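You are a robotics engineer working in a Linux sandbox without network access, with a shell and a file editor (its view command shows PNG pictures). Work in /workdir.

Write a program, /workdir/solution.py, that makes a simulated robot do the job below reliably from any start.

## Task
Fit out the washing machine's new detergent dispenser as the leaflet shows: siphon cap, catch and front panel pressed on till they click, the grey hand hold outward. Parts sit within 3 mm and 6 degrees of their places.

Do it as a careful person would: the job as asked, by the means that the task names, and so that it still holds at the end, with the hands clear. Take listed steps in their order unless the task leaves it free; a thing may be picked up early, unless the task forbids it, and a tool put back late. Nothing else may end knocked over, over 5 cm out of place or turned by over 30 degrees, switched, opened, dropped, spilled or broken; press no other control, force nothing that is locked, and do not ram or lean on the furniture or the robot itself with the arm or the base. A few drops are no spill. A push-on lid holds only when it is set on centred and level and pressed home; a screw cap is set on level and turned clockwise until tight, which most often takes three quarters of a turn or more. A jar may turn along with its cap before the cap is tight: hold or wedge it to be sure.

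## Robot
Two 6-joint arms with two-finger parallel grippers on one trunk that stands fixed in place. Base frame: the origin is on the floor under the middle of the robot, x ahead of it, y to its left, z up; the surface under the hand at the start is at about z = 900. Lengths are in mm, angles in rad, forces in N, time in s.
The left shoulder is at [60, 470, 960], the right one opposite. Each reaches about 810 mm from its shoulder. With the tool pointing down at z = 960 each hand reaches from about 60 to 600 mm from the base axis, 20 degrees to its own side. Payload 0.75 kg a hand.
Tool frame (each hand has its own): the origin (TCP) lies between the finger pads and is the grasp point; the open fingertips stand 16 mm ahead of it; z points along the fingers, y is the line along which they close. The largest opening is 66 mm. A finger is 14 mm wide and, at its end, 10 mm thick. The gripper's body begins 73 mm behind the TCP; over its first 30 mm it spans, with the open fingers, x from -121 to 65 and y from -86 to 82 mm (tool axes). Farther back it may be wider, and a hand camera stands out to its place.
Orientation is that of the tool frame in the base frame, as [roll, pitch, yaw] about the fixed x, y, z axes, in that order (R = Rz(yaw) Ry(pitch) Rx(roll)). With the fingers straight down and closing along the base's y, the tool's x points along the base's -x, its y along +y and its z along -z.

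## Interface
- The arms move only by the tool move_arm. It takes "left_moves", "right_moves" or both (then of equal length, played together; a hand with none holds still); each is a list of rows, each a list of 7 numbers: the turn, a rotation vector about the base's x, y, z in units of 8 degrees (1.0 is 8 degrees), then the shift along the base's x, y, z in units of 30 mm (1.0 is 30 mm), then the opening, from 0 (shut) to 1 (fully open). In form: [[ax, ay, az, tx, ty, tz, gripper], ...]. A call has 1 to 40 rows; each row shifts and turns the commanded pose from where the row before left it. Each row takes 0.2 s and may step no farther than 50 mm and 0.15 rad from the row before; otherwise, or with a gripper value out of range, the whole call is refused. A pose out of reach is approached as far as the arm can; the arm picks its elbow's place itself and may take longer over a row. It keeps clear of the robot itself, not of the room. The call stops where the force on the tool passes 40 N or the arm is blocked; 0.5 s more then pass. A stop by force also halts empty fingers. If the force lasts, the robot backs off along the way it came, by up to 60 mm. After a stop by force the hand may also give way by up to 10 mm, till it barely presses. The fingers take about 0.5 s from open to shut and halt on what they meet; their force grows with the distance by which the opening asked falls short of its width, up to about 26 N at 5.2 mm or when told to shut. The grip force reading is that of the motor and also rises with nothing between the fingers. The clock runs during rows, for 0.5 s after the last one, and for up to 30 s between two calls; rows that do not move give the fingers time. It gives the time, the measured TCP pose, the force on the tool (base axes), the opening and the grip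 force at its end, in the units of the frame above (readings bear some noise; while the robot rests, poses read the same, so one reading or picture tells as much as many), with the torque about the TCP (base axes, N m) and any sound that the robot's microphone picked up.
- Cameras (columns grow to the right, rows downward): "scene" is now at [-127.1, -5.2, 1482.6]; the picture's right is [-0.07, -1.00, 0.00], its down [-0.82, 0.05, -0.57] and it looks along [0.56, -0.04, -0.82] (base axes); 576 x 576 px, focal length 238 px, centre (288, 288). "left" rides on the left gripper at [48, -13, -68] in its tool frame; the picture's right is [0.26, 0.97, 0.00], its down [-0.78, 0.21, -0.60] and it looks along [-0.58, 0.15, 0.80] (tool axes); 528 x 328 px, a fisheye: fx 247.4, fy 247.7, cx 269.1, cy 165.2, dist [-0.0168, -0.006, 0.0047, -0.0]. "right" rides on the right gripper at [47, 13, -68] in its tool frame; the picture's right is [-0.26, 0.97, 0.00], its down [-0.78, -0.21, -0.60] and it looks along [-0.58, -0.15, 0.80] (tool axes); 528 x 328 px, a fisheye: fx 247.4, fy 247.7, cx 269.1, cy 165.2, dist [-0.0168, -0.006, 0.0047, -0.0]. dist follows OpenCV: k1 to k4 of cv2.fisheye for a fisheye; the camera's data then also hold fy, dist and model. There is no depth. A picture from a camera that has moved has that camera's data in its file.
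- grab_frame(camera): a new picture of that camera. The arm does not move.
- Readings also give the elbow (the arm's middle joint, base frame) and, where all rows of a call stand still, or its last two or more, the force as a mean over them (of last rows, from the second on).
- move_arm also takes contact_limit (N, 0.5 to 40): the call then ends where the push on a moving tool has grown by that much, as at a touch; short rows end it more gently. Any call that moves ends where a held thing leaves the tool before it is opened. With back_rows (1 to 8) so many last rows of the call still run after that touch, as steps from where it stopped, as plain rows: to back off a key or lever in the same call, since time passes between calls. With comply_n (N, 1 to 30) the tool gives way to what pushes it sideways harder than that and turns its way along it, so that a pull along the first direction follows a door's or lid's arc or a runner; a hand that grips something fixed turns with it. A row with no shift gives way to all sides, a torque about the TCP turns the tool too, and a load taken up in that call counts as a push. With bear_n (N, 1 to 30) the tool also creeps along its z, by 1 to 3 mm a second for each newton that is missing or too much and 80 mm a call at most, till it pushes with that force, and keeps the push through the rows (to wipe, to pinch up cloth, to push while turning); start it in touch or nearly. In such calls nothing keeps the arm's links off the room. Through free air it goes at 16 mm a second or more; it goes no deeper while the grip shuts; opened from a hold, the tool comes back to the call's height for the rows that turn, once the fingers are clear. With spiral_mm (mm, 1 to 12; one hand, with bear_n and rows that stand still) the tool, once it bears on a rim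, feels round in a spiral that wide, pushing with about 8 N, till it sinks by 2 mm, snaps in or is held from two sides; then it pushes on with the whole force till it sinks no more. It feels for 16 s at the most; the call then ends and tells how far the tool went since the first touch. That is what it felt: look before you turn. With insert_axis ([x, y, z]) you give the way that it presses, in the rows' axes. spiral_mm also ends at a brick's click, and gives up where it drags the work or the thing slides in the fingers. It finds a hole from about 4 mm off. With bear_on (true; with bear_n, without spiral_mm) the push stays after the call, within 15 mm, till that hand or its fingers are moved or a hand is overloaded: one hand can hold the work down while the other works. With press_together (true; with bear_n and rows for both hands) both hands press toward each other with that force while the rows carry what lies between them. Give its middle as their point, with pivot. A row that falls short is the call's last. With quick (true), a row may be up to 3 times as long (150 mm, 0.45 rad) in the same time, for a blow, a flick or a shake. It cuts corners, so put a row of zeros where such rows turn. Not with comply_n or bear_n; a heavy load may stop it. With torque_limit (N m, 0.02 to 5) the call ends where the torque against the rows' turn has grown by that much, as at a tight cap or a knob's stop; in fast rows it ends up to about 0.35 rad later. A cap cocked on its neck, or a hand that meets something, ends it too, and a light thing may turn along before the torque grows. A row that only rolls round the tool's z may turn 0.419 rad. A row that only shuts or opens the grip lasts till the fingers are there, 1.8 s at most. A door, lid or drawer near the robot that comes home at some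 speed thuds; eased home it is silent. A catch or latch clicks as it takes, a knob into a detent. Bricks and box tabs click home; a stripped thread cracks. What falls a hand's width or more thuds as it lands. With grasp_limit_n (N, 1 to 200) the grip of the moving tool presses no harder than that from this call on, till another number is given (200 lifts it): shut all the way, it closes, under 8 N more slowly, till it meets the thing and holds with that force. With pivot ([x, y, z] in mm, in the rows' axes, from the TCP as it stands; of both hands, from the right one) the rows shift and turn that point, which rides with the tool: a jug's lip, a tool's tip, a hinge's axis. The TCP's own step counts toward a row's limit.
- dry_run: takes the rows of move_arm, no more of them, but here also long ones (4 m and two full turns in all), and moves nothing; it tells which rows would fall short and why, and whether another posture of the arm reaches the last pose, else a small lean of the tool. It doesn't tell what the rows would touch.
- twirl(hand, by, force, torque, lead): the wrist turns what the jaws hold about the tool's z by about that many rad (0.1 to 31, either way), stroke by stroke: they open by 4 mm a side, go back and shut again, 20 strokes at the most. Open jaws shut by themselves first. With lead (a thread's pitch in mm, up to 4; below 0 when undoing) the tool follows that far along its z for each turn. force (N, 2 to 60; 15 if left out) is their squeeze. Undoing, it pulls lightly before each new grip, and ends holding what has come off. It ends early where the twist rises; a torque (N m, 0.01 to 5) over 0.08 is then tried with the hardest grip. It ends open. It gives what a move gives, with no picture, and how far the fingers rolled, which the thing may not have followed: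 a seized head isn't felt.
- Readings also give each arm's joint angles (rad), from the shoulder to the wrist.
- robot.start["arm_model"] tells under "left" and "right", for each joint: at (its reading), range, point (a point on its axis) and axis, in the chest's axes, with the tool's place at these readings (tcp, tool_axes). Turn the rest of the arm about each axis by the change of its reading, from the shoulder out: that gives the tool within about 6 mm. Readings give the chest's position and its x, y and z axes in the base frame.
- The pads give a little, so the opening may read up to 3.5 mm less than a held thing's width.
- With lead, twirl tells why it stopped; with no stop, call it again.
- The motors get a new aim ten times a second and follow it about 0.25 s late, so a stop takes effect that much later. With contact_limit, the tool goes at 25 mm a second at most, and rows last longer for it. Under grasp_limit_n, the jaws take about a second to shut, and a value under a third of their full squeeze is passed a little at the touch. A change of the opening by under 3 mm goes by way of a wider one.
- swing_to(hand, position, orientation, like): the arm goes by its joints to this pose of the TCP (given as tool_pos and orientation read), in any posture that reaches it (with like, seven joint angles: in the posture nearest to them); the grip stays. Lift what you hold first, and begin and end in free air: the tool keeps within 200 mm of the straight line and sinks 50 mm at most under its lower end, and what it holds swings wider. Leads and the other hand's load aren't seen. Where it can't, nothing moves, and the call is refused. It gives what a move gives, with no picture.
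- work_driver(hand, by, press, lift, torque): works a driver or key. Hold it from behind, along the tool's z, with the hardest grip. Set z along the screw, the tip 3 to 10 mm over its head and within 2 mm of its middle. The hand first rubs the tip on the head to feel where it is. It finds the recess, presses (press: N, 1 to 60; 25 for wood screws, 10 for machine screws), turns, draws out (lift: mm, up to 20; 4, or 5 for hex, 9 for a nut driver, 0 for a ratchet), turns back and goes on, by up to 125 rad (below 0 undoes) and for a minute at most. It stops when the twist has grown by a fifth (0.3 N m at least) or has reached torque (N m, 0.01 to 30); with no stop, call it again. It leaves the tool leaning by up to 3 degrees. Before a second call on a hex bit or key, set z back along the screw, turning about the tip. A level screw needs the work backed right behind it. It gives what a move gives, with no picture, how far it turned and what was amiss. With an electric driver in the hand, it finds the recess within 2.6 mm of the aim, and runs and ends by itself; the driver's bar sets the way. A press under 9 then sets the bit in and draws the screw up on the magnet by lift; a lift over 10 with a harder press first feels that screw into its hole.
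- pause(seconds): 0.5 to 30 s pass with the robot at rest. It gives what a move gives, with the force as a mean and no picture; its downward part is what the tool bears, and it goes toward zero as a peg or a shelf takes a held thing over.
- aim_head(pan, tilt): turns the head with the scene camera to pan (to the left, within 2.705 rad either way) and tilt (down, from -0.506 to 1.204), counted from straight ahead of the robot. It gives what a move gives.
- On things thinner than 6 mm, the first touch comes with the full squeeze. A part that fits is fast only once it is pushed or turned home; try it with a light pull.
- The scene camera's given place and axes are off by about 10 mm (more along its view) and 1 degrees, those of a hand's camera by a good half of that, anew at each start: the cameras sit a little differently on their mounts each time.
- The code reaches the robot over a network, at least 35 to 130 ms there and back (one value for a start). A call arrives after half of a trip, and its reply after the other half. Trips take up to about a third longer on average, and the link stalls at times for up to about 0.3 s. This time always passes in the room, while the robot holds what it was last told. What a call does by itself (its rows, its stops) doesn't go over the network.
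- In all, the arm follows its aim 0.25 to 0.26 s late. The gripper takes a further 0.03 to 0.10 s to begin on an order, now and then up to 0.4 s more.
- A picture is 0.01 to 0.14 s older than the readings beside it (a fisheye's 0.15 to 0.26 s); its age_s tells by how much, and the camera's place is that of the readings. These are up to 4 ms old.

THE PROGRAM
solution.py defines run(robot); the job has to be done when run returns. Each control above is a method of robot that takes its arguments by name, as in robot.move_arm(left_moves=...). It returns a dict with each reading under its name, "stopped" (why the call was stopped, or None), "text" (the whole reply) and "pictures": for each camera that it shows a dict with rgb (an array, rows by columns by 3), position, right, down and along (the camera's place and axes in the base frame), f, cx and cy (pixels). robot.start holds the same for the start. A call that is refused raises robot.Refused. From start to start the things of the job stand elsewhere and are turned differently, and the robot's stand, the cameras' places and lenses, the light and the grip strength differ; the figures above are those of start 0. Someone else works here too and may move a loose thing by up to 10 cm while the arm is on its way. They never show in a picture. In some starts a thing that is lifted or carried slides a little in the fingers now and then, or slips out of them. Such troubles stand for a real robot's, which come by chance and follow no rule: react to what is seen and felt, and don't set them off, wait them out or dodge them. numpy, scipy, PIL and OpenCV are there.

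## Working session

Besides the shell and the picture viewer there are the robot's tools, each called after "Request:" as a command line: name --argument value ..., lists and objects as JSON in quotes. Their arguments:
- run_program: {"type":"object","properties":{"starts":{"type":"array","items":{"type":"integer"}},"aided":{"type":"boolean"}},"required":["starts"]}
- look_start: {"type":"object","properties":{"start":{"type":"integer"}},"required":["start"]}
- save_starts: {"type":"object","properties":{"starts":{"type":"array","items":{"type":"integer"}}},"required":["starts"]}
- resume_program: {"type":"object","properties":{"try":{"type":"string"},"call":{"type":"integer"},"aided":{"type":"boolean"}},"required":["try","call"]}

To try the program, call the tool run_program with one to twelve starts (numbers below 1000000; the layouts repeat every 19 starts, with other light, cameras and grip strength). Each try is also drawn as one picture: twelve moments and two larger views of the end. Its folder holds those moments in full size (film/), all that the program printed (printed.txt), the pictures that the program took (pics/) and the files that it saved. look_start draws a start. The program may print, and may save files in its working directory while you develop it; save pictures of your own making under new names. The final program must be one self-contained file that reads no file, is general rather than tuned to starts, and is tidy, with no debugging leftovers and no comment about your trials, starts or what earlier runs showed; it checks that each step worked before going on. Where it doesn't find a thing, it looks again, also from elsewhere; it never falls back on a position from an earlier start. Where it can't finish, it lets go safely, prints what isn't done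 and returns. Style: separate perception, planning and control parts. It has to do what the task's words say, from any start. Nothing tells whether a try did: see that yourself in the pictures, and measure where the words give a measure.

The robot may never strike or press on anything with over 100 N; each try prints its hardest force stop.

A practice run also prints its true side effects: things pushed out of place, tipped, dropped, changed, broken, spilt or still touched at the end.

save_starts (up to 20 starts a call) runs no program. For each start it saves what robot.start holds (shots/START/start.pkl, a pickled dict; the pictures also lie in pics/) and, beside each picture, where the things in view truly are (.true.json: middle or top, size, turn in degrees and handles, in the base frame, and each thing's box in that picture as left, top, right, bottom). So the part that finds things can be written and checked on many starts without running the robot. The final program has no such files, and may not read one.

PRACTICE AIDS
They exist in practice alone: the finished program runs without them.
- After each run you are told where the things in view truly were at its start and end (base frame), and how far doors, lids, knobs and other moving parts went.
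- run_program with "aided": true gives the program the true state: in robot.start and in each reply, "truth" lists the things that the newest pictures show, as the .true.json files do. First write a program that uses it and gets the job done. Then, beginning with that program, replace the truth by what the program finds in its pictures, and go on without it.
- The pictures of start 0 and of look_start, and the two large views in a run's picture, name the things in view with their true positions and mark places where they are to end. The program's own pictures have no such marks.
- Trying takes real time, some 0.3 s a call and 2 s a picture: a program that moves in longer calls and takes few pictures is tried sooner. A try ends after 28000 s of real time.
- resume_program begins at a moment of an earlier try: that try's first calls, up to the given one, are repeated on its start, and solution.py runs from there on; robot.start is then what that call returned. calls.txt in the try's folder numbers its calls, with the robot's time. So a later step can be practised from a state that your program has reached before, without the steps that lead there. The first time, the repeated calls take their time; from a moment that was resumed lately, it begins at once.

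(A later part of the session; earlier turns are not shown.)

```bash
cd /workdir; ls runs/031_start62 | head -20; grep -n -m3 "MOVE catch" runs/031_start62/log.txt; awk '/MOVE catch/{c++} c==1' runs/031_start62/log.txt | cut -c1-200 | head -90
```

```text
calls.txt
film
film.png
log.txt
pics
printed.txt
solution.py
100:[143 t=264] MOVE catch right fits [88. 53.5] 0 lean 36
331:[508 t=662] MOVE catch right fits [88. 53.5] 0 lean 36
583:[908 t=1104] MOVE catch right fits [88. 53.5] 0 lean 36
[143 t=264] MOVE catch right fits [88. 53.5] 0 lean 36
[146 t=270] see r catch ok q=0.84 s=3 n=82 d=179 err [-1.3 5.8 -0.2 0.7]
[148 t=271] see r catch ok q=0.77 s=3 n=90 d=134 err [-1.2 5.9 -0.2 0.6]
[152 t=275] see r catch ok q=0.78 s=8 n=90 d=100 err [-0.9 5.9 -0.2 0.7]
[153 t=277] closed 16.4 22.8
[155 t=280] see r catch ok q=0.78 s=3 n=71 d=99 err [-0.3 5.6 -0. 0.7]
[157 t=285] see r catch ok q=0.76 s=2 n=72 d=99 err [-4.9 3.6 0.4 0.9] rel [-2.7 -0.2 0.1 -0.2]
[157 t=285] see r dispe ok q=0.97 s=1 n=135 d=201 err [-2.4 4. 0.3 1.1]
[162 t=289] see r catch ok q=0.79 s=2 n=71 d=99 err [-4.4 3.5 -0.4 0.9] rel [-1.9 -0.5 -0.6 -0.2]
[162 t=289] see r dispe ok q=0.96 s=0 n=133 d=186 err [-2.5 4. 0.3 1.1]
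[171 t=299] see r catch ok q=0.78 s=3 n=71 d=99 err [-4.7 2.9 -0.5 0.9] rel [-2.1 -1.1 -0.8 -0.2]
[171 t=299] see r dispe ok q=0.96 s=0 n=140 d=180 err [-2.6 4. 0.3 1.1]
[171 t=299] aligned [0.4 0.6 17.7 -0.5 -0.4 -0.2] F [2.7 2.6 4. ] 16.4
[172 t=301] JAM catch [-0.2 -0.9 8.3 -0.1 0.4 -0.4] F [-15.8 -19.3 -2.1] 16.4
[174 t=303] see r catch ok q=0.77 s=3 n=71 d=99 err [-4.7 3.1 -0.7 1.1] rel [-2.1 -0.9 -1. 1. ]
[174 t=303] see r dispe ok q=0.96 s=0 n=140 d=178 err [-2.8 4. 0.3 0.2]
[174 t=303] aligned [0.4 0.2 15.4 -0.7 -0.2 -0.1] F [10.7 11.5 -1.8] 16.4
[175 t=305] JAM catch [0.1 -1.8 8.9 -0.8 0.2 -0.3] F [1. 0.5 4.8] 16.4
[177 t=307] see r catch ok q=0.73 s=2 n=71 d=99 err [-4.2 3.2 -0.7 0.9] rel [-1.4 -0.8 -1. 0.7]
[177 t=307] see r dispe ok q=0.94 s=0 n=147 d=177 err [-2.9 4. 0.3 0.2]
[179 t=309] see r catch ok q=0.73 s=3 n=70 d=99 err [-4.2 3.4 -0.7 1.5] rel [-1.4 -0.6 -0.9 1.3]
[179 t=309] see r dispe ok q=0.95 s=0 n=143 d=178 err [-2.8 4.1 0.3 0.2]
[181 t=310] see r catch ok q=0.77 s=2 n=71 d=99 err [-3.6 3.4 -0.8 1.3] rel [-0.8 -0.7 -1.1 1.1]
[181 t=310] see r dispe ok q=0.96 s=0 n=141 d=179 err [-2.8 4. 0.3 0.2]
[184 t=313] see r catch ok q=0.74 s=2 n=71 d=99 err [-4.8 3.3 -1.3 1.1] rel [-2. -0.7 -1.5 0.9]
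[184 t=313] see r dispe ok q=0.95 s=0 n=143 d=176 err [-2.9 4. 0.3 0.2]
[188 t=317] see r catch ok q=0.73 s=3 n=71 d=99 err [-4.4 3.3 -0.3 1.1] rel [-1.6 -0.7 -0.6 0.9]
[188 t=317] see r dispe ok q=0.95 s=2 n=143 d=178 err [-3. 3.9 0.3 0.2]
[188 t=317] aligned [-0.7 0.5 15.5 -0.5 -0.6 -0.1] F [2.1 2.2 -6. ] 16.4
[189 t=319] JAM catch [-0.6 -1.1 8.8 -0.3 -0.3 -0.3] F [3.9 3.6 7.6] 16.4
[191 t=321] see r catch ok q=0.79 s=8 n=73 d=100 err [-4.6 4. -0.7 0.1] rel [-1.6 0.1 -0.9 -0.1] step [-1.7 -0.3 -0.5 4.9 -4.2 -0.5]
[191 t=321] see r dispe ok q=0.95 s=1 n=143 d=180 err [-2.7 4.2 0.3 0.2]
[197 t=328] see r catch ok q=0.75 s=0 n=62 d=100 err [-4.7 4. -0.4 0.3] rel [-2. -0.2 -0.6 0. ]
[197 t=328] see r dispe ok q=0.96 s=0 n=142 d=185 err [-2.8 4.1 0.3 0.2]
[197 t=328] aligned [1.4 0.1 16. -0.7 -0.2 0. ] F [-9.1 -12.6 -1.1] 16.4
[198 t=330] JAM catch [3.2 -1.8 9.3 -0.6 -0.2 -0.1] F [-8.9 -10.8 0. ] 16.4
[200 t=332] see r catch ok q=0.77 s=0 n=62 d=100 err [-4.4 4. -1.2 -0.2] rel [-0.6 -0.1 -1.4 -1.4]
[200 t=332] see r dispe ok q=0.94 s=1 n=147 d=185 err [-3.4 4.3 0.3 1. ]
[205 t=336] see r catch ok q=0.76 s=0 n=62 d=100 err [-4.9 3.5 -0.6 0.3] rel [-1.5 -0.8 -0.9 -0.7]
[205 t=336] see r dispe ok q=0.96 s=1 n=145 d=183 err [-3.4 4.4 0.3 1.1]
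[208 t=339] see r catch ok q=0.75 s=0 n=62 d=100 err [-4.7 4. -1.3 0. ] rel [-1.4 -0.4 -1.5 -1. ]
[208 t=339] see r dispe ok q=0.94 s=1 n=147 d=183 err [-3.4 4.4 0.3 1. ]
[208 t=339] aligned [-0.2 1.9 14.4 -0.4 -0.4 0.1] F [15.2 18.7 1.7] 16.4
[209 t=342] JAM catch [-0.3 1.3 9.6 -0.1 -0.2 -0.1] F [-6.1 -7.1 2.7] 16.4
[211 t=344] see r catch ok q=0.79 s=4 n=90 d=99 err [-4.9 3.2 -0.3 0.7] rel [-2.5 -1.2 -0.6 -0.3] step [-0.4 1.3 -0.1 -4.5 -1.3 -0. ]
[211 t=344] see r dispe ok q=0.95 s=0 n=147 d=182 err [-2.7 4.2 0.3 1.1]
[220 t=354] see r catch ok q=0.76 s=0 n=62 d=100 err [-4.9 3.8 -0.5 0.5] rel [-2.2 -0.3 -0.8 -0.6]
[220 t=354] see r dispe ok q=0.94 s=0 n=145 d=179 err [-2.7 4.2 0.3 1.1]
[224 t=357] see r catch ok q=0.72 s=0 n=62 d=99 err [-4.7 4.1 -0.6 0.9] rel [-2. -0.1 -0.9 -0.2]
[224 t=357] see r dispe ok q=0.96 s=0 n=143 d=181 err [-2.7 4.1 0.3 1.1]
[226 t=359] see r catch ok q=0.72 s=0 n=62 d=100 err [-5.5 4.3 -0.6 0.4] rel [-2.7 0.2 -0.9 -0.7]
[226 t=359] see r dispe ok q=0.96 s=0 n=145 d=181 err [-2.7 4.2 0.3 1.1]
[235 t=368] see r catch ok q=0.75 s=0 n=62 d=100 err [-4.5 3.4 -0.5 1.3] rel [-1.7 -0.8 -0.7 0.1]
[235 t=368] see r dispe ok q=0.95 s=0 n=142 d=178 err [-2.7 4.2 0.3 1.1]
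[243 t=377] aligned [-0.2 -0.8 16.8 -0.3 -0.5 -0.1] F [0.9 -0.9 -3.2] 16.4
[244 t=379] JAM catch [0.9 -1. 10. 0. -0.3 -0.3] F [1.5 3. 7.2] 16.4
[246 t=381] see r catch ok q=0.74 s=0 n=62 d=99 err [-4.9 3.4 -0.6 0.4] rel [-1.1 -0.8 -0.8 -0.7]
[246 t=381] see r dispe ok q=0.95 s=0 n=141 d=179 err [-3.5 4.3 0.3 1. ]
[250 t=385] see r catch ok q=0.76 s=0 n=62 d=100 err [-5.5 3.1 -0.8 0.8] rel [-2. -1.2 -1.1 -0.1]
[250 t=385] see r dispe ok q=0.95 s=0 n=124 d=184 err [-3.5 4.2 0.3 1. ]
[256 t=391] see r catch ok q=0.76 s=0 n=62 d=100 err [-5.2 3.4 -0.7 1. ] rel [-1.7 -0.8 -0.9 0. ]
[256 t=391] see r dispe ok q=0.95 s=0 n=137 d=183 err [-3.5 4.2 0.3 1. ]
[259 t=394] see r catch ok q=0.76 s=0 n=62 d=100 err [-5.6 3.1 -0.7 0.9] rel [-2.1 -1.1 -0.9 -0.1]
[259 t=394] see r dispe ok q=0.94 s=0 n=139 d=181 err [-3.5 4.2 0.3 1. ]
[265 t=400] see r catch ok q=0.75 s=0 n=62 d=100 err [-5.3 4. -0.9 1. ] rel [-1.8 -0.1 -1.1 0. ]
[265 t=400] see r dispe ok q=0.95 s=0 n=134 d=183 err [-3.5 4.2 0.3 1. ]
[266 t=402] aligned [1. -0.3 16.1 -0.5 -0.4 0. ] F [-11.9 -13.6 -3.3] 16.4
[267 t=403] JAM catch [0.9 -0.2 5.8 0.2 0.2 0. ] F [-3.4 -5.8 5.9] 16.4
[269 t=405] see r catch ok q=0.75 s=0 n=62 d=100 err [-5.1 3.5 -0.9 0.9] rel [-1.5 -0.7 -1.2 -0. ]
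[269 t=405] see r dispe ok q=0.95 s=0 n=142 d=179 err [-3.4 4.5 0.3 0.8]
[274 t=410] see r catch ok q=0.75 s=0 n=62 d=100 err [-5.8 3.4 -0.9 0.9] rel [-2.4 -1.1 -1.1 0.1]
[274 t=410] see r dispe ok q=0.95 s=0 n=143 d=180 err [-3.4 4.5 0.3 0.7]
[280 t=416] see r catch ok q=0.74 s=0 n=62 d=100 err [-5.1 3.2 -0.9 0.6] rel [-1.7 -1.3 -1.2 -0.2]
[280 t=416] see r dispe ok q=0.95 s=0 n=143 d=180 err [-3.4 4.5 0.3 0.7]
[289 t=425] see r catch ok q=0.74 s=0 n=62 d=99 err [-5.8 3.7 -0.6 0.5] rel [-2.4 -0.8 -0.9 -0.3]
[289 t=425] see r dispe ok q=0.96 s=0 n=143 d=181 err [-3.4 4.5 0.3 0.7]
[298 t=434] see r catch ok q=0.75 s=0 n=62 d=99 err [-5.2 3.7 -0.6 0.6] rel [-1.8 -0.8 -0.9 -0.1]
[298 t=434] see r dispe ok q=0.95 s=0 n=140 d=183 err [-3.4 4.5 0.3 0.7]
[299 t=436] aligned [-1.8 0.8 16.4 -0.1 -0.4 -0. ] F [-12.5 -14.6 -4.8] 16.4
[300 t=437] JAM catch [-0.4 0.5 9. 0.2 -0.2 0.1] F [3.6 4.4 4.7] 16.4
[302 t=439] see r catch ok q=0.73 s=0 n=62 d=100 err [-5. 3.1 -0.7 0.9] rel [-1.6 -1.4 -1. 0.2]
[302 t=439] see r dispe ok q=0.94 s=0 n=144 d=179 err [-3.5 4.1 0.3 0.9]
[304 t=440] see r catch ok q=0.76 s=0 n=62 d=100 err [-4.9 4. -1.2 1.1] rel [-1.4 -0. -1.4 0.3]
[304 t=440] see r dispe ok q=0.95 s=7 n=144 d=182 err [-3.4 4.1 0.3 0.9]
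[312 t=449] see r catch ok q=0.75 s=0 n=62 d=100 err [-5.3 3.5 -1.6 0.7] rel [-1.9 -0.6 -1.9 -0.2]
[312 t=449] see r dispe ok q=0.95 s=3 n=144 d=183 err [-3.5 4.2 0.3 0.9]
[314 t=451] see r catch ok q=0.76 s=0 n=62 d=100 err [-5.8 3.6 -1.4 0.8] rel [-2.4 -0.5 -1.7 -0.1]
[314 t=451] see r dispe ok q=0.95 s=1 n=144 d=183 err [-3.5 4.1 0.3 0.9]
[314 t=451] aligned [1. -0.7 17.2 -0.5 -0.6 -0.1] F [-13.9 -16.1 -4.3] 16.4
[315 t=453] JAM catch [1.8 -2.8 10.1 -0.3 -0.4 -0.5] F [5.9 6.2 8.2] 16.4
```

```bash
cd /workdir; cat src/c_things.py src/e_world.py
```

```text
# =============================================================================
# Geometry: the things of the job
# =============================================================================
@dataclass(frozen=True, eq=False)
class Kind:
    """What is known of a thing beforehand. Its frame stands on the middle of its foot."""
    name: str
    colour: str
    shape: Shape
    holds: tuple = ()  # places for the pads: x, y, z and the way they close, in degrees from x
    width: float = 0.0  # between the pads
    turns: tuple = (0, 180)  # turns about its z, in degrees, that leave it the same
    seat: tuple = None  # its place in the dispenser's frame
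    entry: float = 0.0  # how far over its seat it first meets the dispenser
    clicks: bool = False
    regrip: float = 0.0  # how much higher it may have to be held to be pressed home
    rest: float = 0.0  # how far over the counter it waits

    def __repr__(self):
        return self.name


def _dispenser_shape():
    boxes = [(-92, 118, -70, 70, 0.8, 4, 0), (-118, -91, -50, 50, 0.8, 6, 0)]
    boxes += [(x, x + 3.2, -70, 70, 1, 46, 0.5) for x in (-92, 114.8)]
    boxes += [(-92, 118, y, y + 3.2, 1, 46, 0.5) for y in (-70, -14, 36.9, 66.8)]
    # Guide ribs for the flap, end ribs and ledges for the cover.
    boxes += [(x, x + 3, y, y + 7, 2, 44.8, 0) for x in (27.8, 35.1) for y in (-68.3, -19.4)]
    boxes += [(x, x + 2.5, y, y + 5, 2, 44.8, 0) for x in (-75.5, 9.2) for y in (-12, 33)]
    boxes += [(-74, 10, y, y + 4.8, 2, 34, 0) for y in (-12, 33.2)]
    # Block and post for the catch, tongue for the panel.
    boxes += [(77, 99, 39, 69, 2, 40, 0), (82, 94, 49.5, 57.5, 30, 51, 1.3),
              (-111, -105, -30, 30, 2, 35.5, 1.1)]
    return Shape(boxes, [(81, 13.4, 5.1, 2, 40.5, 1.7), (81, 13.4, 9.5, 2, 10, 0)], spacing=2.5)


DISPENSER = Kind(
    "dispenser", "white", _dispenser_shape(), turns=(0,), width=3,
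    holds=(*((x, -68.5, 38, 90) for x in (-55, -15, 60, 98)), (60, -12.5, 38, 90), (98, -12.5, 38, 90),
           *((x, 68.5, 38, 90) for x in (-55, -5, 45)), (-90.5, -40, 38, 0), (116.5, -40, 38, 0)))
FLAP = Kind(
    "flap", "blue", Shape([(-1.6, 1.6, -25.8, 25.8, 0, 40.2, 0.3), (-4.9, 4.9, -13.7, 13.7, 39.7, 60, 1.6)]),
    holds=((0, 0, 45, 0),), width=10, seat=(33, -40.3, 4), entry=42, rest=6)
CAP = Kind(
    "siphon cap", "blue", Shape(cylinders=[(0, 0, 9.6, 0, 52.3, 3)]),
    holds=((0, 0, 38, 0),), width=18.7, turns=tuple(range(0, 360, 30)),
    seat=(81, 13.5, 10), entry=30.5, clicks=True, regrip=4)
COVER = Kind(
    "cover", "purple", Shape([(-40.2, 40.2, -23.3, 23.3, 0, 4.3, 0.3), (-15.2, 15.2, -5, 5, 1, 27.7, 1.5)]),
    holds=((0, 0, 15, 90),), width=10, seat=(-32, 13.4, 34), entry=12)
CATCH = Kind(
    "catch", "green", Shape([(-10, 10, -8.3, 8.3, 0, 18.3, 0.3), (-17, 17, -8.2, 8.2, 18, 22.4, 1)]),
    holds=((0, 0, 14, 90),), width=17, seat=(88, 53.5, 40), entry=11, clicks=True, regrip=3.5)
PANEL = Kind(
    "front panel", "white", Shape([(-9.5, 9.5, -80, 80, 0, 67.7, 0.7), (-16.5, -8, -49, 49, 44, 60, 2.5)],
                                  spacing=2.5),
    holds=((-3.5, 0, 45, 0),), width=26, turns=(0,),
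    seat=(-108, 0, 6), entry=29.5, clicks=True, regrip=9)
STAND = Kind(
    "flap stand", "white", Shape([(-22, 22, -35, 35, 0, 6, 0.5), (2, 5, -29, 29, 1, 22, 0.3),
                                  (-5, -2, -29, 29, 1, 22, 0.3)]))
PARTS = (FLAP, CAP, COVER, CATCH, PANEL)  # in the leaflet's order
KINDS = (DISPENSER, PANEL, COVER, CATCH, CAP, FLAP)  # the plainest to see first


# =============================================================================
# Perception: what is where
# =============================================================================
JOINT_ERROR = np.diag((np.array([1.2, 1.0, 1.0, 2.0, 1.5, 2.0]) * DEG) ** 2)
PLAY = spread(1.3, 0.45 * DEG)  # what the joints' errors leave unexplained, anew in each posture
VIEW_NOISE = spread(0.25, 0.15 * DEG)
WORK_AREA = ((230, 700), (-900, 420))
HELD_DOUBT = spread((0.7, 0.7, 1.0), 1.2 * DEG)  # at the pads, in the tool's axes
SLID_DOUBT = spread((3, 0.7, 5), np.array([1.2, 10, 1.2]) * DEG)
PIVOT = 8 * DEG
SEATED_DOUBT = spread(2, 3 * DEG)
PUSHED_DOUBT = spread((2.5, 2.5, 0), (0, 0, 1.5 * DEG))
TOUCHED_DOUBT = PUSHED_DOUBT / 8


def found_doubt(kind):
    """The doubt in the place of a thing that was just found or set down on the counter."""
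    aside = 5 + kind.shape.radius / 12
    return spread((aside, aside, 0.4), np.array([0.4, 0.4, 8]) * DEG)


def round_about(place, reach):
    """The area of the counter within reach of a place."""
    return tuple((middle - reach, middle + reach) for middle in place[:2, 3])


class Belief:
    """A joint Gaussian over small corrections, in named blocks of six numbers."""

    def __init__(self, names):
        self.block = {name: np.arange(6 * i, 6 * i + 6) for i, name in enumerate(names)}
        self.mean = np.zeros(6 * len(names))
        self.covariance = np.zeros((len(self.mean), len(self.mean)))

    def __getitem__(self, name):
        return self.mean[self.block[name]]

    def set(self, name, step):
        self.mean[self.block[name]] = step

    def fade(self, name, covariance, keep=0.0):
        """Keep only a share of what is known of a block and add new doubt."""
        block = self.block[name]
        self.mean[block] *= keep
        self.covariance[block] *= keep
        self.covariance[:, block] *= keep
        self.covariance[np.ix_(block, block)] += covariance

    def predict(self, function, names):
        """The pose that a function of these blocks gives, its covariance and its slopes."""
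        value, slopes = function(), np.zeros((6, len(self.mean)))
        for index in np.concatenate([self.block[name] for name in names]):
            self.mean[index] += 1e-5
            slopes[:, index] = step_between(value, function()) / 1e-5
            self.mean[index] -= 1e-5
        return value, slopes @ self.covariance @ slopes.T + VIEW_NOISE, slopes

    def learn(self, guess, prior, slopes, match):
        """Go by a match. After a poor one, which may be wrong, part of the doubt stays."""
        gain = self.covariance @ slopes.T @ np.linalg.inv(prior)
        trust = ramp(match.quality, 0.3, SURE_FIT)
        self.mean += gain @ step_between(guess, match.place)
        self.covariance -= trust * gain @ (prior - match.covariance) @ gain.T


@dataclass
class Thing:
    parent: object  # None for the counter, a hand's name, or the dispenser
    anchor: np.ndarray  # its pose in the parent's frame, before the belief's correction
    seen: int = 0  # close looks that agreed since it was last moved


class World:
    """The true poses of hands, cameras and things, learnt from readings and pictures."""

    def __init__(self, start):
        self.belief = Belief([(what, hand) for what in ("joints", "play", "mount") for hand in HANDS]
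                             + ["scene", STAND, *KINDS])
        self.things, self.reading, self.opening, self.mount = {}, {}, {}, {}
        self.lost = dict.fromkeys(KINDS, WORK_AREA)  # what has to be searched for, and where
        self.met = set()  # what has been seen from close by
        self.wood = {camera: [] for camera in (*HANDS, "scene")}
        self.finger_looks = dict.fromkeys(HANDS, 0)
        self.scene = None
        self.feel(start)
        for hand in HANDS:
            camera = Picture(hand, start["pictures"][hand]).read_pose
            self.mount[hand] = inverse(self.reading[hand]) @ camera
            self.belief.fade(("joints", hand), JOINT_ERROR)
            self.belief.fade(("play", hand), PLAY)
            self.belief.fade(("mount", hand),
                             turned_spread(spread((5, 5, 10), 0.5 * DEG), self.mount[hand]))

    # ---- Poses
    def true_tool(self, hand, reading):
        joints = joints_for(hand, reading)
        return nudged(tool_at(hand, joints + self.belief["joints", hand]), self.belief["play", hand])

    def reading_for(self, hand, tool):
        """What the arm reads when its tool truly has this pose."""
        joints = joints_for(hand, nudged(tool, -self.belief["play", hand]))
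        return tool_at(hand, joints - self.belief["joints", hand])

    def tool(self, hand):
        return self.true_tool(hand, self.reading[hand])

    def camera(self, name):
        if name == "scene":
            return nudged(self.scene, self.belief["scene"])
        return self.tool(name) @ nudged(self.mount[name], self.belief["mount", name])

    def local(self, kind):
        """A thing's pose in its parent's frame."""
        return nudged(self.things[kind].anchor, self.belief[kind])

    def place(self, kind):
        parent = self.things[kind].parent
        if parent is None:
            return self.local(kind)
        return (self.tool(parent) if parent in HANDS else self.place(parent)) @ self.local(kind)

    def _blocks(self, item):
        """The blocks of the belief that the pose of a camera or a thing depends on."""
        if item in HANDS:
            return [("joints", item), ("play", item), ("mount", item)]
        if item in self.things:
            return [item] + self._blocks(self.things[item].parent)
        return [] if item is None else [item]

    # ---- Events
    def feel(self, reply):
        """Take in the readings of a reply."""
        for hand in HANDS:
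            rotation = Rotation.from_euler("xyz", reply[f"{hand}_orientation"]).as_matrix()
            self._read(hand, pose(reply[f"{hand}_tool_pos"], rotation))
            self.opening[hand] = reply[f"{hand}_opening"]

    def _read(self, hand, reading):
        if hand in self.reading:
            step = step_between(self.reading[hand], reading)
            keep = np.exp(-(length(step[:3]) + 200 * length(step[3:])) / 120)
            self.belief.fade(("play", hand), (1 - keep ** 2) * PLAY, keep)
            self.belief.fade(("joints", hand), (1 - keep) * 0.002 * JOINT_ERROR, 1.0)
        self.reading[hand] = reading

    def put(self, kind, parent, anchor, doubt):
        """Start afresh with a thing; the doubt is given in the parent's axes."""
        self.things[kind] = Thing(parent, anchor)
        self.belief.fade(kind, doubt)

    def loosen(self, kind, doubt):
        self.belief.fade(kind, doubt, keep=1.0)

    def attach(self, kind, hand, grip):
        """The fingers have shut on a thing: it lies square between the pads."""
        planned = inverse(grip)
        strayed = step_between(planned, inverse(self.tool(hand)) @ self.place(kind))
        self.put(kind, hand, nudged(planned, strayed * (1, 0, 1, 0, 1, 0)), HELD_DOUBT)

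    def detach(self, kind, seat=None):
        """A thing was let go, on the counter or at a seat in the dispenser's frame."""
        if seat is None:
            place = self.place(kind)
            self.put(kind, None, on_counter(*place[:2, 3], yaw_of(place)), found_doubt(kind))
        else:
            self.put(kind, DISPENSER, seat, SEATED_DOUBT)
            self.loosen(DISPENSER, PUSHED_DOUBT)

    def forget(self, kind):
        """A thing is not where it was. It is kept in mind only for what sits in it."""
        self.lost[kind] = round_about(self.place(kind), 220) if kind in self.met else WORK_AREA
        if self.held_by(kind) is None:
            del self.things[kind]

    def held_by(self, holder):
        return next((kind for kind, thing in self.things.items() if thing.parent == holder), None)

    # ---- Looking
    def develop(self, camera, data):
        """Make a picture ready for use."""
        picture = Picture(camera, data)
        if camera != "scene":
            self._read(camera, picture.read_pose @ inverse(self.mount[camera]))
        elif self.scene is None or length(step_between(self.scene, picture.read_pose)[3:]) > 0.01:
            self.scene = picture.read_pose
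            self.belief.fade("scene", turned_spread(spread((8, 8, 15), DEG), self.scene))
        picture.balance(self._wood_tint(picture))
        if camera != "scene" and self.finger_looks[camera] < 3 and self.opening[camera] > 60:
            self._see_fingers(picture)
        return picture

    def _wood_tint(self, picture):
        """The wood is the warmest common tint among all that this camera saw of the counter."""
        spots = on_counter(*np.meshgrid(np.arange(380, 700, 12), np.arange(-800, 400, 12)), 0)
        spots = apply(inverse(self.camera(picture.name)), spots[..., :3, 3].reshape(-1, 3))
        pixels = picture.project(spots)
        pixels = pixels[picture.shows(pixels) & (picture.read(picture.shade, pixels) > 0.5)]
        self.wood[picture.name].append(picture.read(picture.tint, pixels))
        tints = np.concatenate(self.wood[picture.name])
        tints = tints[np.abs(tints[:, 1]) < 0.2]
        if len(tints) < 50:
            return -WHITE_TINT
        return np.median(tints[tints[:, 0] < np.percentile(tints[:, 0], 15) + 0.08], axis=0)

    def _see_fingers(self, picture):
        """Learn how the camera sits on its hand from the outline of the fingers."""
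        hand = picture.name
        guess, prior, slopes = self.belief.predict(
            lambda: inverse(nudged(self.mount[hand], self.belief["mount", hand])), [("mount", hand)])
        edges = finger_edges(self.opening[hand])
        match = match_shape(picture, lambda _: edges, "dark", guess, prior)
        if match.quality > 0.65:
            self.belief.learn(guess, prior, slopes, match)
            self.finger_looks[hand] += 1

    def hidden(self, camera, eye, points, but, tool=None):
        """Which points the hands and all things but one hide from a camera at eye.
        With tool, the camera's own hand is taken to stand there."""
        hidden = np.zeros(len(points), bool)
        for hand in HANDS:
            own = hand == camera
            to_tool = inverse(tool if own and tool is not None else self.tool(hand))
            holds = but in self.things and self.things[but].parent == hand
            hidden |= hand_hides(apply(to_tool, points), apply(to_tool, eye), self.opening[hand],
                                 0.6 if own else 1.0 if holds else 4.0, body=not own)
        for kind in self.things.keys() - {but}:
            ends = apply(inverse(self.place(kind)), np.vstack([eye, points]))
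            hidden |= kind.shape.crosses(ends[1:], ends[0] + 0 * points, 0.5)
        return hidden

    def _edges(self, picture, kind, place):
        """The edges that a picture should show of a thing at a place before its camera."""
        camera = self.camera(picture.name)
        edges = kind.shape.edges_from(inverse(place)[:3, 3])
        points = apply(place, edges.point)
        apart = kind.shape.spacing * picture.focal[0] / length(points)
        stations = np.floor(np.cumsum(np.minimum(apart / 2.5, 1)))
        keep = (np.diff(stations, prepend=-1) > 0) & picture.shows(picture.project(points), -20)
        edges, points = edges[keep], apply(camera, points[keep])
        return edges[~self.hidden(picture.name, camera[:3, 3], points, kind)]

    def _fit(self, picture, kind, guess, prior):
        return match_shape(picture, functools.partial(self._edges, picture, kind), kind.colour,
                           guess, prior)

    def _match(self, picture, kind):
        """Fit a thing near where it is believed to be; also gives what learn needs."""
        blocks = dict.fromkeys(self._blocks(picture.name) + self._blocks(kind))
        guess, prior, slopes = self.belief.predict(
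            lambda: inverse(self.camera(picture.name)) @ self.place(kind), blocks)
        return guess, prior, slopes, self._fit(picture, kind, guess, prior)

    def follow_held(self, picture, kind):
        """See how a part lies in the fingers now; False if it isn't there. Each look starts
        from how it was gripped or last slid, as the same view again tells nothing new."""
        thing = self.things[kind]
        from_tool = inverse(self.camera(picture.name)) @ self.tool(thing.parent)

        def fit(doubt, sunk=0):
            anchor = shifted(thing.anchor, -sunk * self.tool(thing.parent)[2, :3])
            prior = turned_spread(levered_spread(doubt, anchor[:3, 3] - PAD), from_tool)
            return self._fit(picture, kind, from_tool @ anchor, prior)

        match = fit(HELD_DOUBT)
        if match.merit < 0.8 or match.surprise > 5:
            slid = fit(SLID_DOUBT)
            if slid.merit < GOOD_FIT + 0.1:
                slid = max(slid, fit(SLID_DOUBT, sunk=18), key=lambda match: match.merit)
            if slid.merit > max(match.merit + 0.04, GOOD_FIT):
                match, thing.anchor = slid, inverse(from_tool) @ slid.place
        self.belief.set(kind, step_between(thing.anchor, inverse(from_tool) @ match.place))
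        self.last=match
        return match.merit > 0.7 * GOOD_FIT

    def has_pivoted(self, picture, kind):
        """Whether a held part is seen to have turned in the fingers; only then is that believed."""
        thing, before = self.things[kind], self.local(kind)
        kept = thing.anchor, self.belief[kind]
        seen = self.follow_held(picture, kind)
        say('pivot', kind, seen, round(self.last.merit, 2), step_between(before, self.local(kind)) * K6)
        if seen and length(step_between(before, self.local(kind))[3:]) > PIVOT:
            return True
        thing.anchor = kept[0]
        self.belief.set(kind, kept[1])
        return False

    def _hand_hold(self, picture, match):
        camera = self.camera(picture.name)
        return hand_hold_agrees(picture, match.place, lambda points: self.hidden(
            picture.name, camera[:3, 3], apply(camera, points), PANEL))

    def in_sight(self, picture, kind):
        """The share of a thing that a picture should show from close by."""
        camera = self.camera(picture.name)
        points = apply(self.place(kind), kind.shape.point[::len(kind.shape.point) // 40])
        seen = apply(inverse(camera), points)
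        shown = picture.shows(picture.project(seen)) & (length(seen) < 250 + 2 * kind.shape.radius)
        return (shown & ~self.hidden(picture.name, camera[:3, 3], points, kind)).mean()

    def track(self, picture, kind):
        """Correct the belief by a thing, if it is about where it is believed to be."""
        thing = self.things[kind]
        if thing.parent in HANDS and kind is not DISPENSER:
            return self.follow_held(picture, kind)
        *prediction, match = self._match(picture, kind)
        found = match.merit > GOOD_FIT and match.count >= 15 and match.surprise < 28
        if kind is PANEL and self._hand_hold(picture, match) < -0.45:
            found = False
        if found:
            self.belief.learn(*prediction, match)
            if picture.name in HANDS:
                thing.seen += 1
                self.met.add(kind)
        return found

    def locate(self, picture, kind):
        """Track a thing, or search round its place if that fails or it was not yet seen closely."""
        thing = self.things[kind]
        if thing.parent is not None:
            return self.track(picture, kind)
        if thing.seen and self.track(picture, kind):
            return True
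        return self.find(picture, kind, round_about(self.place(kind), 140))

    def find(self, picture, kind, area):
        """Search an area of the counter for a thing, wherever it was believed to be."""
        from_base = inverse(self.camera(picture.name))
        ignored = picture.share["dark"] > 0.5
        for other in self.things.keys() - {kind, STAND}:
            if other.colour == kind.colour:
                ignored |= picture.cover(apply(from_base @ self.place(other), other.shape.outline), 2)
        top, best = 0, self._snapshot()
        before = self.place(kind) if kind in self.things else np.zeros((4, 4))
        places = likely_places(picture, from_base, kind, pose(kind.rest * Z), area, ignored)
        for place, flip in itertools.product(places, (0,) if 180 in kind.turns else (0, np.pi)):
            self.put(kind, None, place @ pose(rotation=about(Z, flip)), found_doubt(kind))
            self._stand_under(kind)
            match = self._match(picture, kind)[-1]
            rating = match.merit + picture.filling(
                apply(match.place, kind.shape.outline), kind.colour, ignored)
            if kind is PANEL:
                rating += 0.3 * self._hand_hold(picture, match)
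            rating += 0.08 * self.place(kind)[:3, 0] @ before[:3, 0] * (180 not in kind.turns)
            if rating > top and match.merit > (0.2 if picture.name == "scene" else GOOD_FIT):
                top, best = rating, self._snapshot()
        self.things, self.belief.mean, self.belief.covariance = best
        if top:
            self.lost.pop(kind, None)
            self.track(picture, kind)
            self._stand_under(kind)
        return top > 0

    def adjust_scene(self, picture, rough):
        """Learn how the head's camera sits from things that it showed at rough places, now
        that they have been seen closely. One that seems to have been moved is left out."""
        shifts = {kind: (self.place(kind) - place)[:3, 3] for kind, place in rough.items()
                  if kind in KINDS and kind in self.things and self.things[kind].seen}
        for kind, shift in shifts.items():
            if length(shift - np.median(list(shifts.values()), axis=0)) < 30:
                self.track(picture, kind)

    def _snapshot(self):
        return dict(self.things), self.belief.mean.copy(), self.belief.covariance.copy()

    def _stand_under(self, kind):
        """A flap that is upright on the counter is in its stand."""
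        if kind is FLAP:
            place = self.place(FLAP)
            self.put(STAND, None, on_counter(*place[:2, 3], yaw_of(place)), found_doubt(STAND))
```

```bash
cd /workdir; cat src/i_arms.py src/j_skills.py; grep -h "IN catch\|JAM catch" runs/031_start62/log.txt | awk '{print $3,$4,$7}' | head -60 | tr '\n' ';' | cut -c1-1500
```

```text
# =============================================================================
# Control: the arms
# =============================================================================
FRICTION = np.array([2.6, 17.5, 6.3, 2.1, 3.1, 3.7]) * 1e-3  # how far each joint trails its command
DEAD_BAND = np.array([1, 4, 2.5, 2, 2, 5]) * 1e-3  # a joint that is off by less is left alone
STIFFNESS = np.array([60, 135, 230, 20, 45, 10]) * 1e3  # N mm for each rad
MOST_SAG = 0.05
BEARS_WEIGHT = np.array([0, 1, 1, 0, 0, 0])  # the shoulder and the elbow
ROW_SHIFT, ROW_TURN, MOST_ROWS = 30.0, 8 * DEG, 40


class Setback(Exception):
    """A step did not go as planned; the job goes on from a fresh look."""


class Arms:
    """Moves the soft arms, commanding each joint ahead by what its friction will hold back."""

    def __init__(self, robot, world):
        self.robot, self.world = robot, world
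        self.command = dict(world.reading)
        self.sag = {hand: np.zeros(6) for hand in HANDS}
        self.grip = {hand: min(1.0, world.opening[hand] / FULLY_OPEN) for hand in HANDS}
        self.latched = False  # the last that was heard of a part was its click, not a pop

    def joints(self, hand):
        return joints_for(hand, self.world.reading[hand])

    def has_lost(self, hand):
        """Whether the fingers have shut further than the thing that they held allows."""
        kind = self.world.held_by(hand)
        return kind is not None and self.grip[hand] == 0 and self.world.opening[hand] < kind.width / 2

    def _call(self, hand, steps):
        rows = [[*map(float, np.r_[step[3:] / ROW_TURN, step[:3] / ROW_SHIFT]), self.grip[hand]]
                for step in steps]
        reply = self.reply = self.robot.move_arm(**{f"{hand}_moves": rows})
        self.world.feel(reply)
        for sound in re.findall(r"snap|click|pop", "".join(re.findall(r"heard:.*", reply["text"]))):
            self.latched = sound != "pop"
        went = not reply["stopped"] and "out of reach" not in reply["text"]
        if went:
            self.command[hand] = functools.reduce(nudged, steps, self.command[hand])
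        elif reply["stopped"]:
            self.command[hand] = self.world.reading[hand]
            self.sag[hand] = self.sag[hand] * BEARS_WEIGHT
        else:
            self.command[hand] = tool_at(hand, self.joints(hand) + self.sag[hand])
        if self.has_lost(hand):
            raise Setback(f"the {self.world.held_by(hand)} has slipped out")
        return went

    def drive(self, hand, aims, pace):
        """Command these joint angles in turn, at so many mm a row; False if it was stopped."""
        start, steps = joints_for(hand, self.command[hand]), []
        for aim in aims:
            tools = tool_at(hand, np.linspace(start, aim, 9))
            longest = np.max([(length(step[:3]) / pace, length(step[3:]) / min(0.13, pace / 150))
                              for step in map(step_between, tools, tools[1:])])
            tools = tool_at(hand, np.linspace(start, aim, 2 + int(8 * longest)))
            steps += map(step_between, tools, tools[1:])
            start = aim
        steps.append(np.zeros(6))
        return all(self._call(hand, steps[first:first + MOST_ROWS])
                   for first in range(0, len(steps), MOST_ROWS))

    def follow(self, hand, way, pace=35.0, free=True):
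        """Go through joint angles, given as the arm reads them. In free air, what the arm
        then misses is put down to its sag."""
        start = now = self.joints(hand)
        if room_in(np.array(way)).min() < min(room_in(start), 0) - 0.15:
            raise Setback(f"the {hand} hand can't reach there")
        sag, aims = self.sag[hand], []
        lead = np.clip(joints_for(hand, self.command[hand]) - now - sag, -FRICTION, FRICTION)
        for joints in way:
            goes = np.abs(joints - now) > DEAD_BAND
            lead = np.where(goes, FRICTION * np.sign(joints - now), lead)
            now = np.where(goes, joints, now)
            aims.append(now + lead + sag)
        if not self.drive(hand, aims, pace):
            raise Setback(f"the {hand} hand was stopped")
        if free:
            missed = (now - self.joints(hand)) * (now != start)
            share = 0.3 + 0.7 * ramp(np.abs(missed), 0.005, 0.015)
            self.sag[hand] = np.clip(sag + share * missed, -MOST_SAG, MOST_SAG)

    def travel(self, hand, way, pace=35.0):
        """Go along a planned way of true joint angles. More sag than the arm can have
        means that the command is not where it was thought to be."""
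        self.follow(hand, way[1:] - self.world.belief["joints", hand], pace)
        excess = self.sag[hand] - np.clip(self.sag[hand], -0.6 * MOST_SAG, 0.6 * MOST_SAG)
        self.command[hand] = tool_at(hand, joints_for(hand, self.command[hand]) - excess)
        self.sag[hand] -= excess

    def move(self, hand, tools, pace=15.0, free=True):
        """Bring the tool truly through these poses, on straight lines."""
        start, way = self.world.tool(hand), []
        for tool in tools:
            way += list(between(start, tool, 2 + int(length(tool[:3, 3] - start[:3, 3]) / 20))[1:])
            start = tool
        self.follow(hand, [joints_for(hand, self.world.reading_for(hand, tool)) for tool in way],
                    pace, free)

    def rise(self, hand, height):
        self.move(hand, [shifted(self.world.tool(hand), height * Z)], pace=8.0)

    def miss(self, hand, goal, point=PAD):
        """How far a point that rides with the tool is from its goal, sideways and in height,
        and by what angle the tool is off."""
        tool = self.world.tool(hand)
        shift = apply(tool, point) - apply(goal, point)
        return length(shift[:2]), abs(shift[2]), length(step_between(goal, tool)[3:])

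    def settle(self, hand, goal, sideways, height, point=PAD, tries=8):
        """Move to a pose and correct till the tool rests there; False if it stays well off."""
        for _ in range(tries):
            if np.less(self.miss(hand, goal, point), (sideways, height, DEG)).all():
                return True
            self.move(hand, [goal], pace=10.0)
        return np.less(self.miss(hand, goal, point), (sideways + 2.5, height + 2, 2 * DEG)).all()

    def nod(self, hand, rise):
        """Raise or lower the tool by the shoulder alone. Friction holds the other joints
        still, so it strays less than in any other move, and it meets things softly."""
        step = nod_step(hand, self.world.tool(hand), rise)
        aim = self.joints(hand) + self.sag[hand] + step + FRICTION * np.sign(step)
        if not self.drive(hand, [aim], pace=6.0):
            raise Setback(f"the {hand} hand was stopped")

    def push(self, hand, force):
        """Command each joint so far beyond where it is that the tool pushes down with this
        force; False if it was stopped."""
        joints = self.joints(hand)
        bend = -force * jacobian(hand, joints)[2] / STIFFNESS
        lead = bend + FRICTION * np.tanh(bend / FRICTION)
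        return self.drive(hand, [joints + self.sag[hand] + lead], pace=8.0)

    def open_to(self, hand, opening):
        grip = float(np.clip(opening / FULLY_OPEN, 0, 1))
        if grip != self.grip[hand]:
            self.grip[hand] = grip
            self._call(hand, [np.zeros(6)] * 3)


# =============================================================================
# Control: looking
# =============================================================================
class Eyes:
    """Takes the pictures, and moves arms and head for them."""

    def __init__(self, robot, world, arms):
        self.robot, self.world, self.arms = robot, world, arms
        self.overview, self.counter, self.wary = None, None, True

    def picture(self, camera):
        return self.world.develop(camera, self.robot.grab_frame(camera=camera)["pictures"][camera])

    def obstacles(self, hand, **options):
        return Obstacles(self.world, self.counter, hand, **options)

    def go(self, hand, joints, pace=35.0):
        """Travel to true joint angles by a clear way."""
        way = find_way(self.obstacles(hand), joints_for(hand, self.world.tool(hand)), joints)
        if way is None:
            raise Setback(f"the {hand} hand found no clear way")
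        self.arms.travel(hand, way, pace)

    def park(self, hand):
        goal = parked(hand, self.arms.joints(hand))
        if length(goal - self.arms.joints(hand)) > 0.15:
            self.go(hand, goal)

    def draw_back(self):
        """Draw both arms straight back from where they start, and face the counter."""
        for hand in HANDS:
            self.world.develop(hand, self.robot.start["pictures"][hand])
        for hand in HANDS:
            joints = self.arms.joints(hand)
            self.arms.follow(hand, [drawn_in(hand, joints), parked(hand, joints)])
        self.world.feel(self.robot.aim_head(pan=0.0, tilt=0.85))

    def look_over(self):
        """Look for what is missing with the head's camera, and map the counter."""
        if self.counter is not None:
            for hand in HANDS:
                self.park(hand)
        world, self.overview = self.world, self.picture("scene")
        for kind in KINDS:
            if kind in world.lost:
                world.find(self.overview, kind, world.lost[kind])
        self.map_counter()

    def map_counter(self):
        self.counter = Counter(self.world, self.overview, self.wary)

    def look(self, hand):
        """Take a picture with a hand and update every loose thing that it shows."""
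        world, picture = self.world, self.picture(hand)
        for kind in KINDS:
            if kind in world.lost:
                world.find(picture, kind, world.lost[kind])
            elif world.things[kind].parent is None and world.in_sight(picture, kind) > 0.5:
                world.locate(picture, kind)

    def confirm(self, hand, *kinds):
        """Look closely at things that should be about where they are believed to be."""
        world, picture = self.world, self.picture(hand)
        for kind in kinds:
            if not world.track(picture, kind):
                world.things[kind].seen = 0
                raise Setback(f"the {kind} is not where it was")

    def sees_in_dispenser(self, hand, kind):
        """Whether a part is about in its seat, as seen from here or else from further off."""
        world = self.world
        for rises in (None, (55, 70), (35, 50)):
            if rises:
                hand = self.face(apply(world.place(kind), kind.shape.balls[:, :3]), (170, 220), rises)
            if hand:
                picture, spot = self.picture(hand), world.locate if rises else world.track
                if spot(picture, DISPENSER) and world.track(picture, kind):
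                    return True
        return False

    def face(self, points, distances, rises, margin=40):
        """Turn the nearer hand's camera on these points and give that hand, if it can get there."""
        hand = min(HANDS, key=lambda hand: length(points.mean(0) - SHOULDER[hand]))
        way = find_view(self.world, self.obstacles(hand), points, distances, rises, margin)
        if way is None:
            self.park(OTHER[hand])
            way = find_view(self.world, self.obstacles(hand), points, distances, rises, margin)
        if way is None:
            return None
        self.arms.travel(hand, way)
        return hand

    def view(self, *aim, **options):
        hand = self.face(*aim, **options)
        if hand:
            self.look(hand)

    def survey(self):
        """Look closely at every thing that was not yet seen so where it now stands."""
        world = self.world
        rough = {kind: world.place(kind) for kind, thing in world.things.items()
                 if kind in KINDS and kind not in world.lost and not (thing.seen or thing.parent)}
        for kind in rough:
            for rises in ((55, 65), (40, 75), (30, 45)):
                if not world.things[kind].seen:
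                    self.view(apply(world.place(kind), kind.shape.balls[:, :3]), (200, 240, 280), rises)
            if not world.things[kind].seen:
                world.forget(kind)
        if rough and not self.overview.used:
            world.adjust_scene(self.overview, rough)
        self.overview.used = True
        self.map_counter()

    def sweep(self, y):
        """Look from high up at a strip of the counter."""
        xs = self.counter.edge + np.array([60, 260])
        self.view(np.array([(x, y + aside, COUNTER) for x in xs for aside in (-80, 80)]),
                  (300, 350), (55, 70), margin=70)

    def find_all(self):
        """See to it that the place of every thing is known; False if one can't be found."""
        searches = [self.look_over] * 2 + [functools.partial(self.sweep, y) for y in range(250, -800, -200)]
        for search in searches:
            if self.overview is not None:
                self.survey()
            if not self.world.lost:
                return True
            search()
        return False


JAM catch 8.3;JAM catch 8.9;JAM catch 8.8;JAM catch 9.3;JAM catch 9.6;JAM catch 10.;JAM catch 5.8;JAM catch 9.;JAM catch 10.1;JAM catch 8.1;JAM catch 9.;JAM catch 9.;JAM catch 8.7;JAM catch 10.6;JAM catch 9.6;JAM catch 9.5;JAM catch 9.9;JAM catch 9.5;JAM catch 7.4;JAM catch 10.5;JAM catch 10.4;JAM catch 10.7;JAM catch 9.3;JAM catch 10.5;JAM catch 5.4;JAM catch 8.;JAM catch 6.5;JAM catch 9.3;JAM catch 8.6;JAM catch 5.9;JAM catch 9.4;JAM catch 5.8;JAM catch 9.5;JAM catch 8.9;JAM catch 8.9;JAM catch 10.5;JAM catch 9.;JAM catch 5.7;JAM catch 9.2;JAM catch 10.4;JAM catch 10.6;JAM catch 8.8;JAM catch 10.6;JAM catch 10.4;JAM catch 10.5;JAM catch 6.;JAM catch 10.;JAM catch 10.6;JAM catch 5.5;JAM catch 9.8;JAM catch 7.7;JAM catch 8.8;JAM catch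 9.7;JAM catch 6.;JAM catch 9.1;JAM catch 7.5;JAM catch 6.3;JAM catch 9.7;JAM catch 6.;JAM catch 9.6;
```

```bash
cd /workdir; for r in 020 031; do for d in runs/${r}_start*; do echo $d $(grep -h "MOVE catch.*fits" $d/log.txt | head -1 | sed 's/.*lean//') : $(grep -h "IN catch\|JAM catch" $d/log.txt | head -12| sed 's/.*\] \(IN\|JAM\) catch \[\([^]]*\)\].*/\1 \2/' | awk '{printf "%s(%s) ", substr($1,1,1), $4}'); done; done; cat dev/pics.py | head -40; sed -n 168,176p runs/031_start62/calls.txt | cut -c1-300
```

```text
runs/020_start44 12 : J(9.1) J(10.1) J(8.8) J(8.5) J(9.8) J(9.1) J(8.) J(9.) I(3.2)
runs/020_start45 24 : J(9.8) J(8.7) J(8.4) J(6.6) I(2.2)
runs/020_start46 12 : J(8.4) J(8.7) J(10.8) J(8.2) I(4.)
runs/020_start47 0 : J(8.3) J(8.5) J(8.3) J(8.1) J(6.9) J(7.7) J(8.5) J(5.6) J(8.6) J(8.6) I(3.5)
runs/020_start48 12 : J(8.5) J(6.6) J(9.2) J(8.9) J(8.4) J(9.7) I(1.6)
runs/020_start49 0 : J(9.) J(9.9) J(9.3) J(10.5) I(2.6)
runs/020_start50 24 : I(5.)
runs/020_start51 36 : J(7.1) J(6.5) J(6.8) J(8.2) J(7.2) J(7.5) J(7.8) I(2.4)
runs/020_start52 24 : J(9.5) J(10.1) J(9.2) J(5.2) I(3.)
runs/020_start53 12 : J(8.9) J(8.) J(8.2) J(5.9) J(8.5) J(9.5) I(3.9)
runs/031_start54 24 : J(9.5) J(8.6) J(9.2) J(9.8) J(8.9) J(10.) J(9.6) I(3.7)
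runs/031_start55 12 : J(9.1) J(8.5) I(3.5)
runs/031_start57 0 : I(2.9)
runs/031_start59 12 : J(8.3) I(4.7)
runs/031_start60 12 : J(8.2) J(8.6) J(8.8) I(4.2)
runs/031_start62 36 : J(8.3) J(8.9) J(8.8) J(9.3) J(9.6) J(10.) J(5.8) J(9.) J(10.1) J(8.1) J(9.) J(9.)
runs/031_start63 24 : J(8.9) J(8.8) J(9.1) J(9.2) J(5.2) J(9.1) I(2.9)
runs/031_start64 12 : I(3.5)
import pickle,numpy as np,sys,cv2
L=pickle.load(open(f'/workdir/runs/{sys.argv[1]}/log.pkl','rb')); ims=[]
for a in sys.argv[2:]:
    i,*box=a.split(':'); r=L[int(i)][2]; cam=L[int(i)][1]['camera']
    im=cv2.imdecode(r['pictures'][cam]['rgb'],1)[...,::-1]
    if box: x,y,w=map(int,box); im=im[max(0,y-w):y+w,max(0,x-w):x+w]
    im=cv2.resize(im,None,fx=492/im.shape[0],fy=492/im.shape[0],interpolation=cv2.INTER_CUBIC).copy(); cv2.putText(im,i,(5,20),0,0.7,(0,0,255),2); ims.append(im)
rows=[np.hstack(ims[i:i+2]) for i in range(0,len(ims),2)]; W=max(r.shape[1] for r in rows)
cv2.imwrite('/workdir/view/p.png',np.vstack([np.pad(r,((0,0),(0,W-r.shape[1]),(0,0))) for r in rows]))
168 296.3 s move_arm
169 297.4 s move_arm
170 298.6 s move_arm
171 298.7 s grab_frame
172 300.6 s move_arm
173 302.6 s move_arm
174 302.7 s grab_frame
175 305.1 s move_arm
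176 307.2 s move_arm
```

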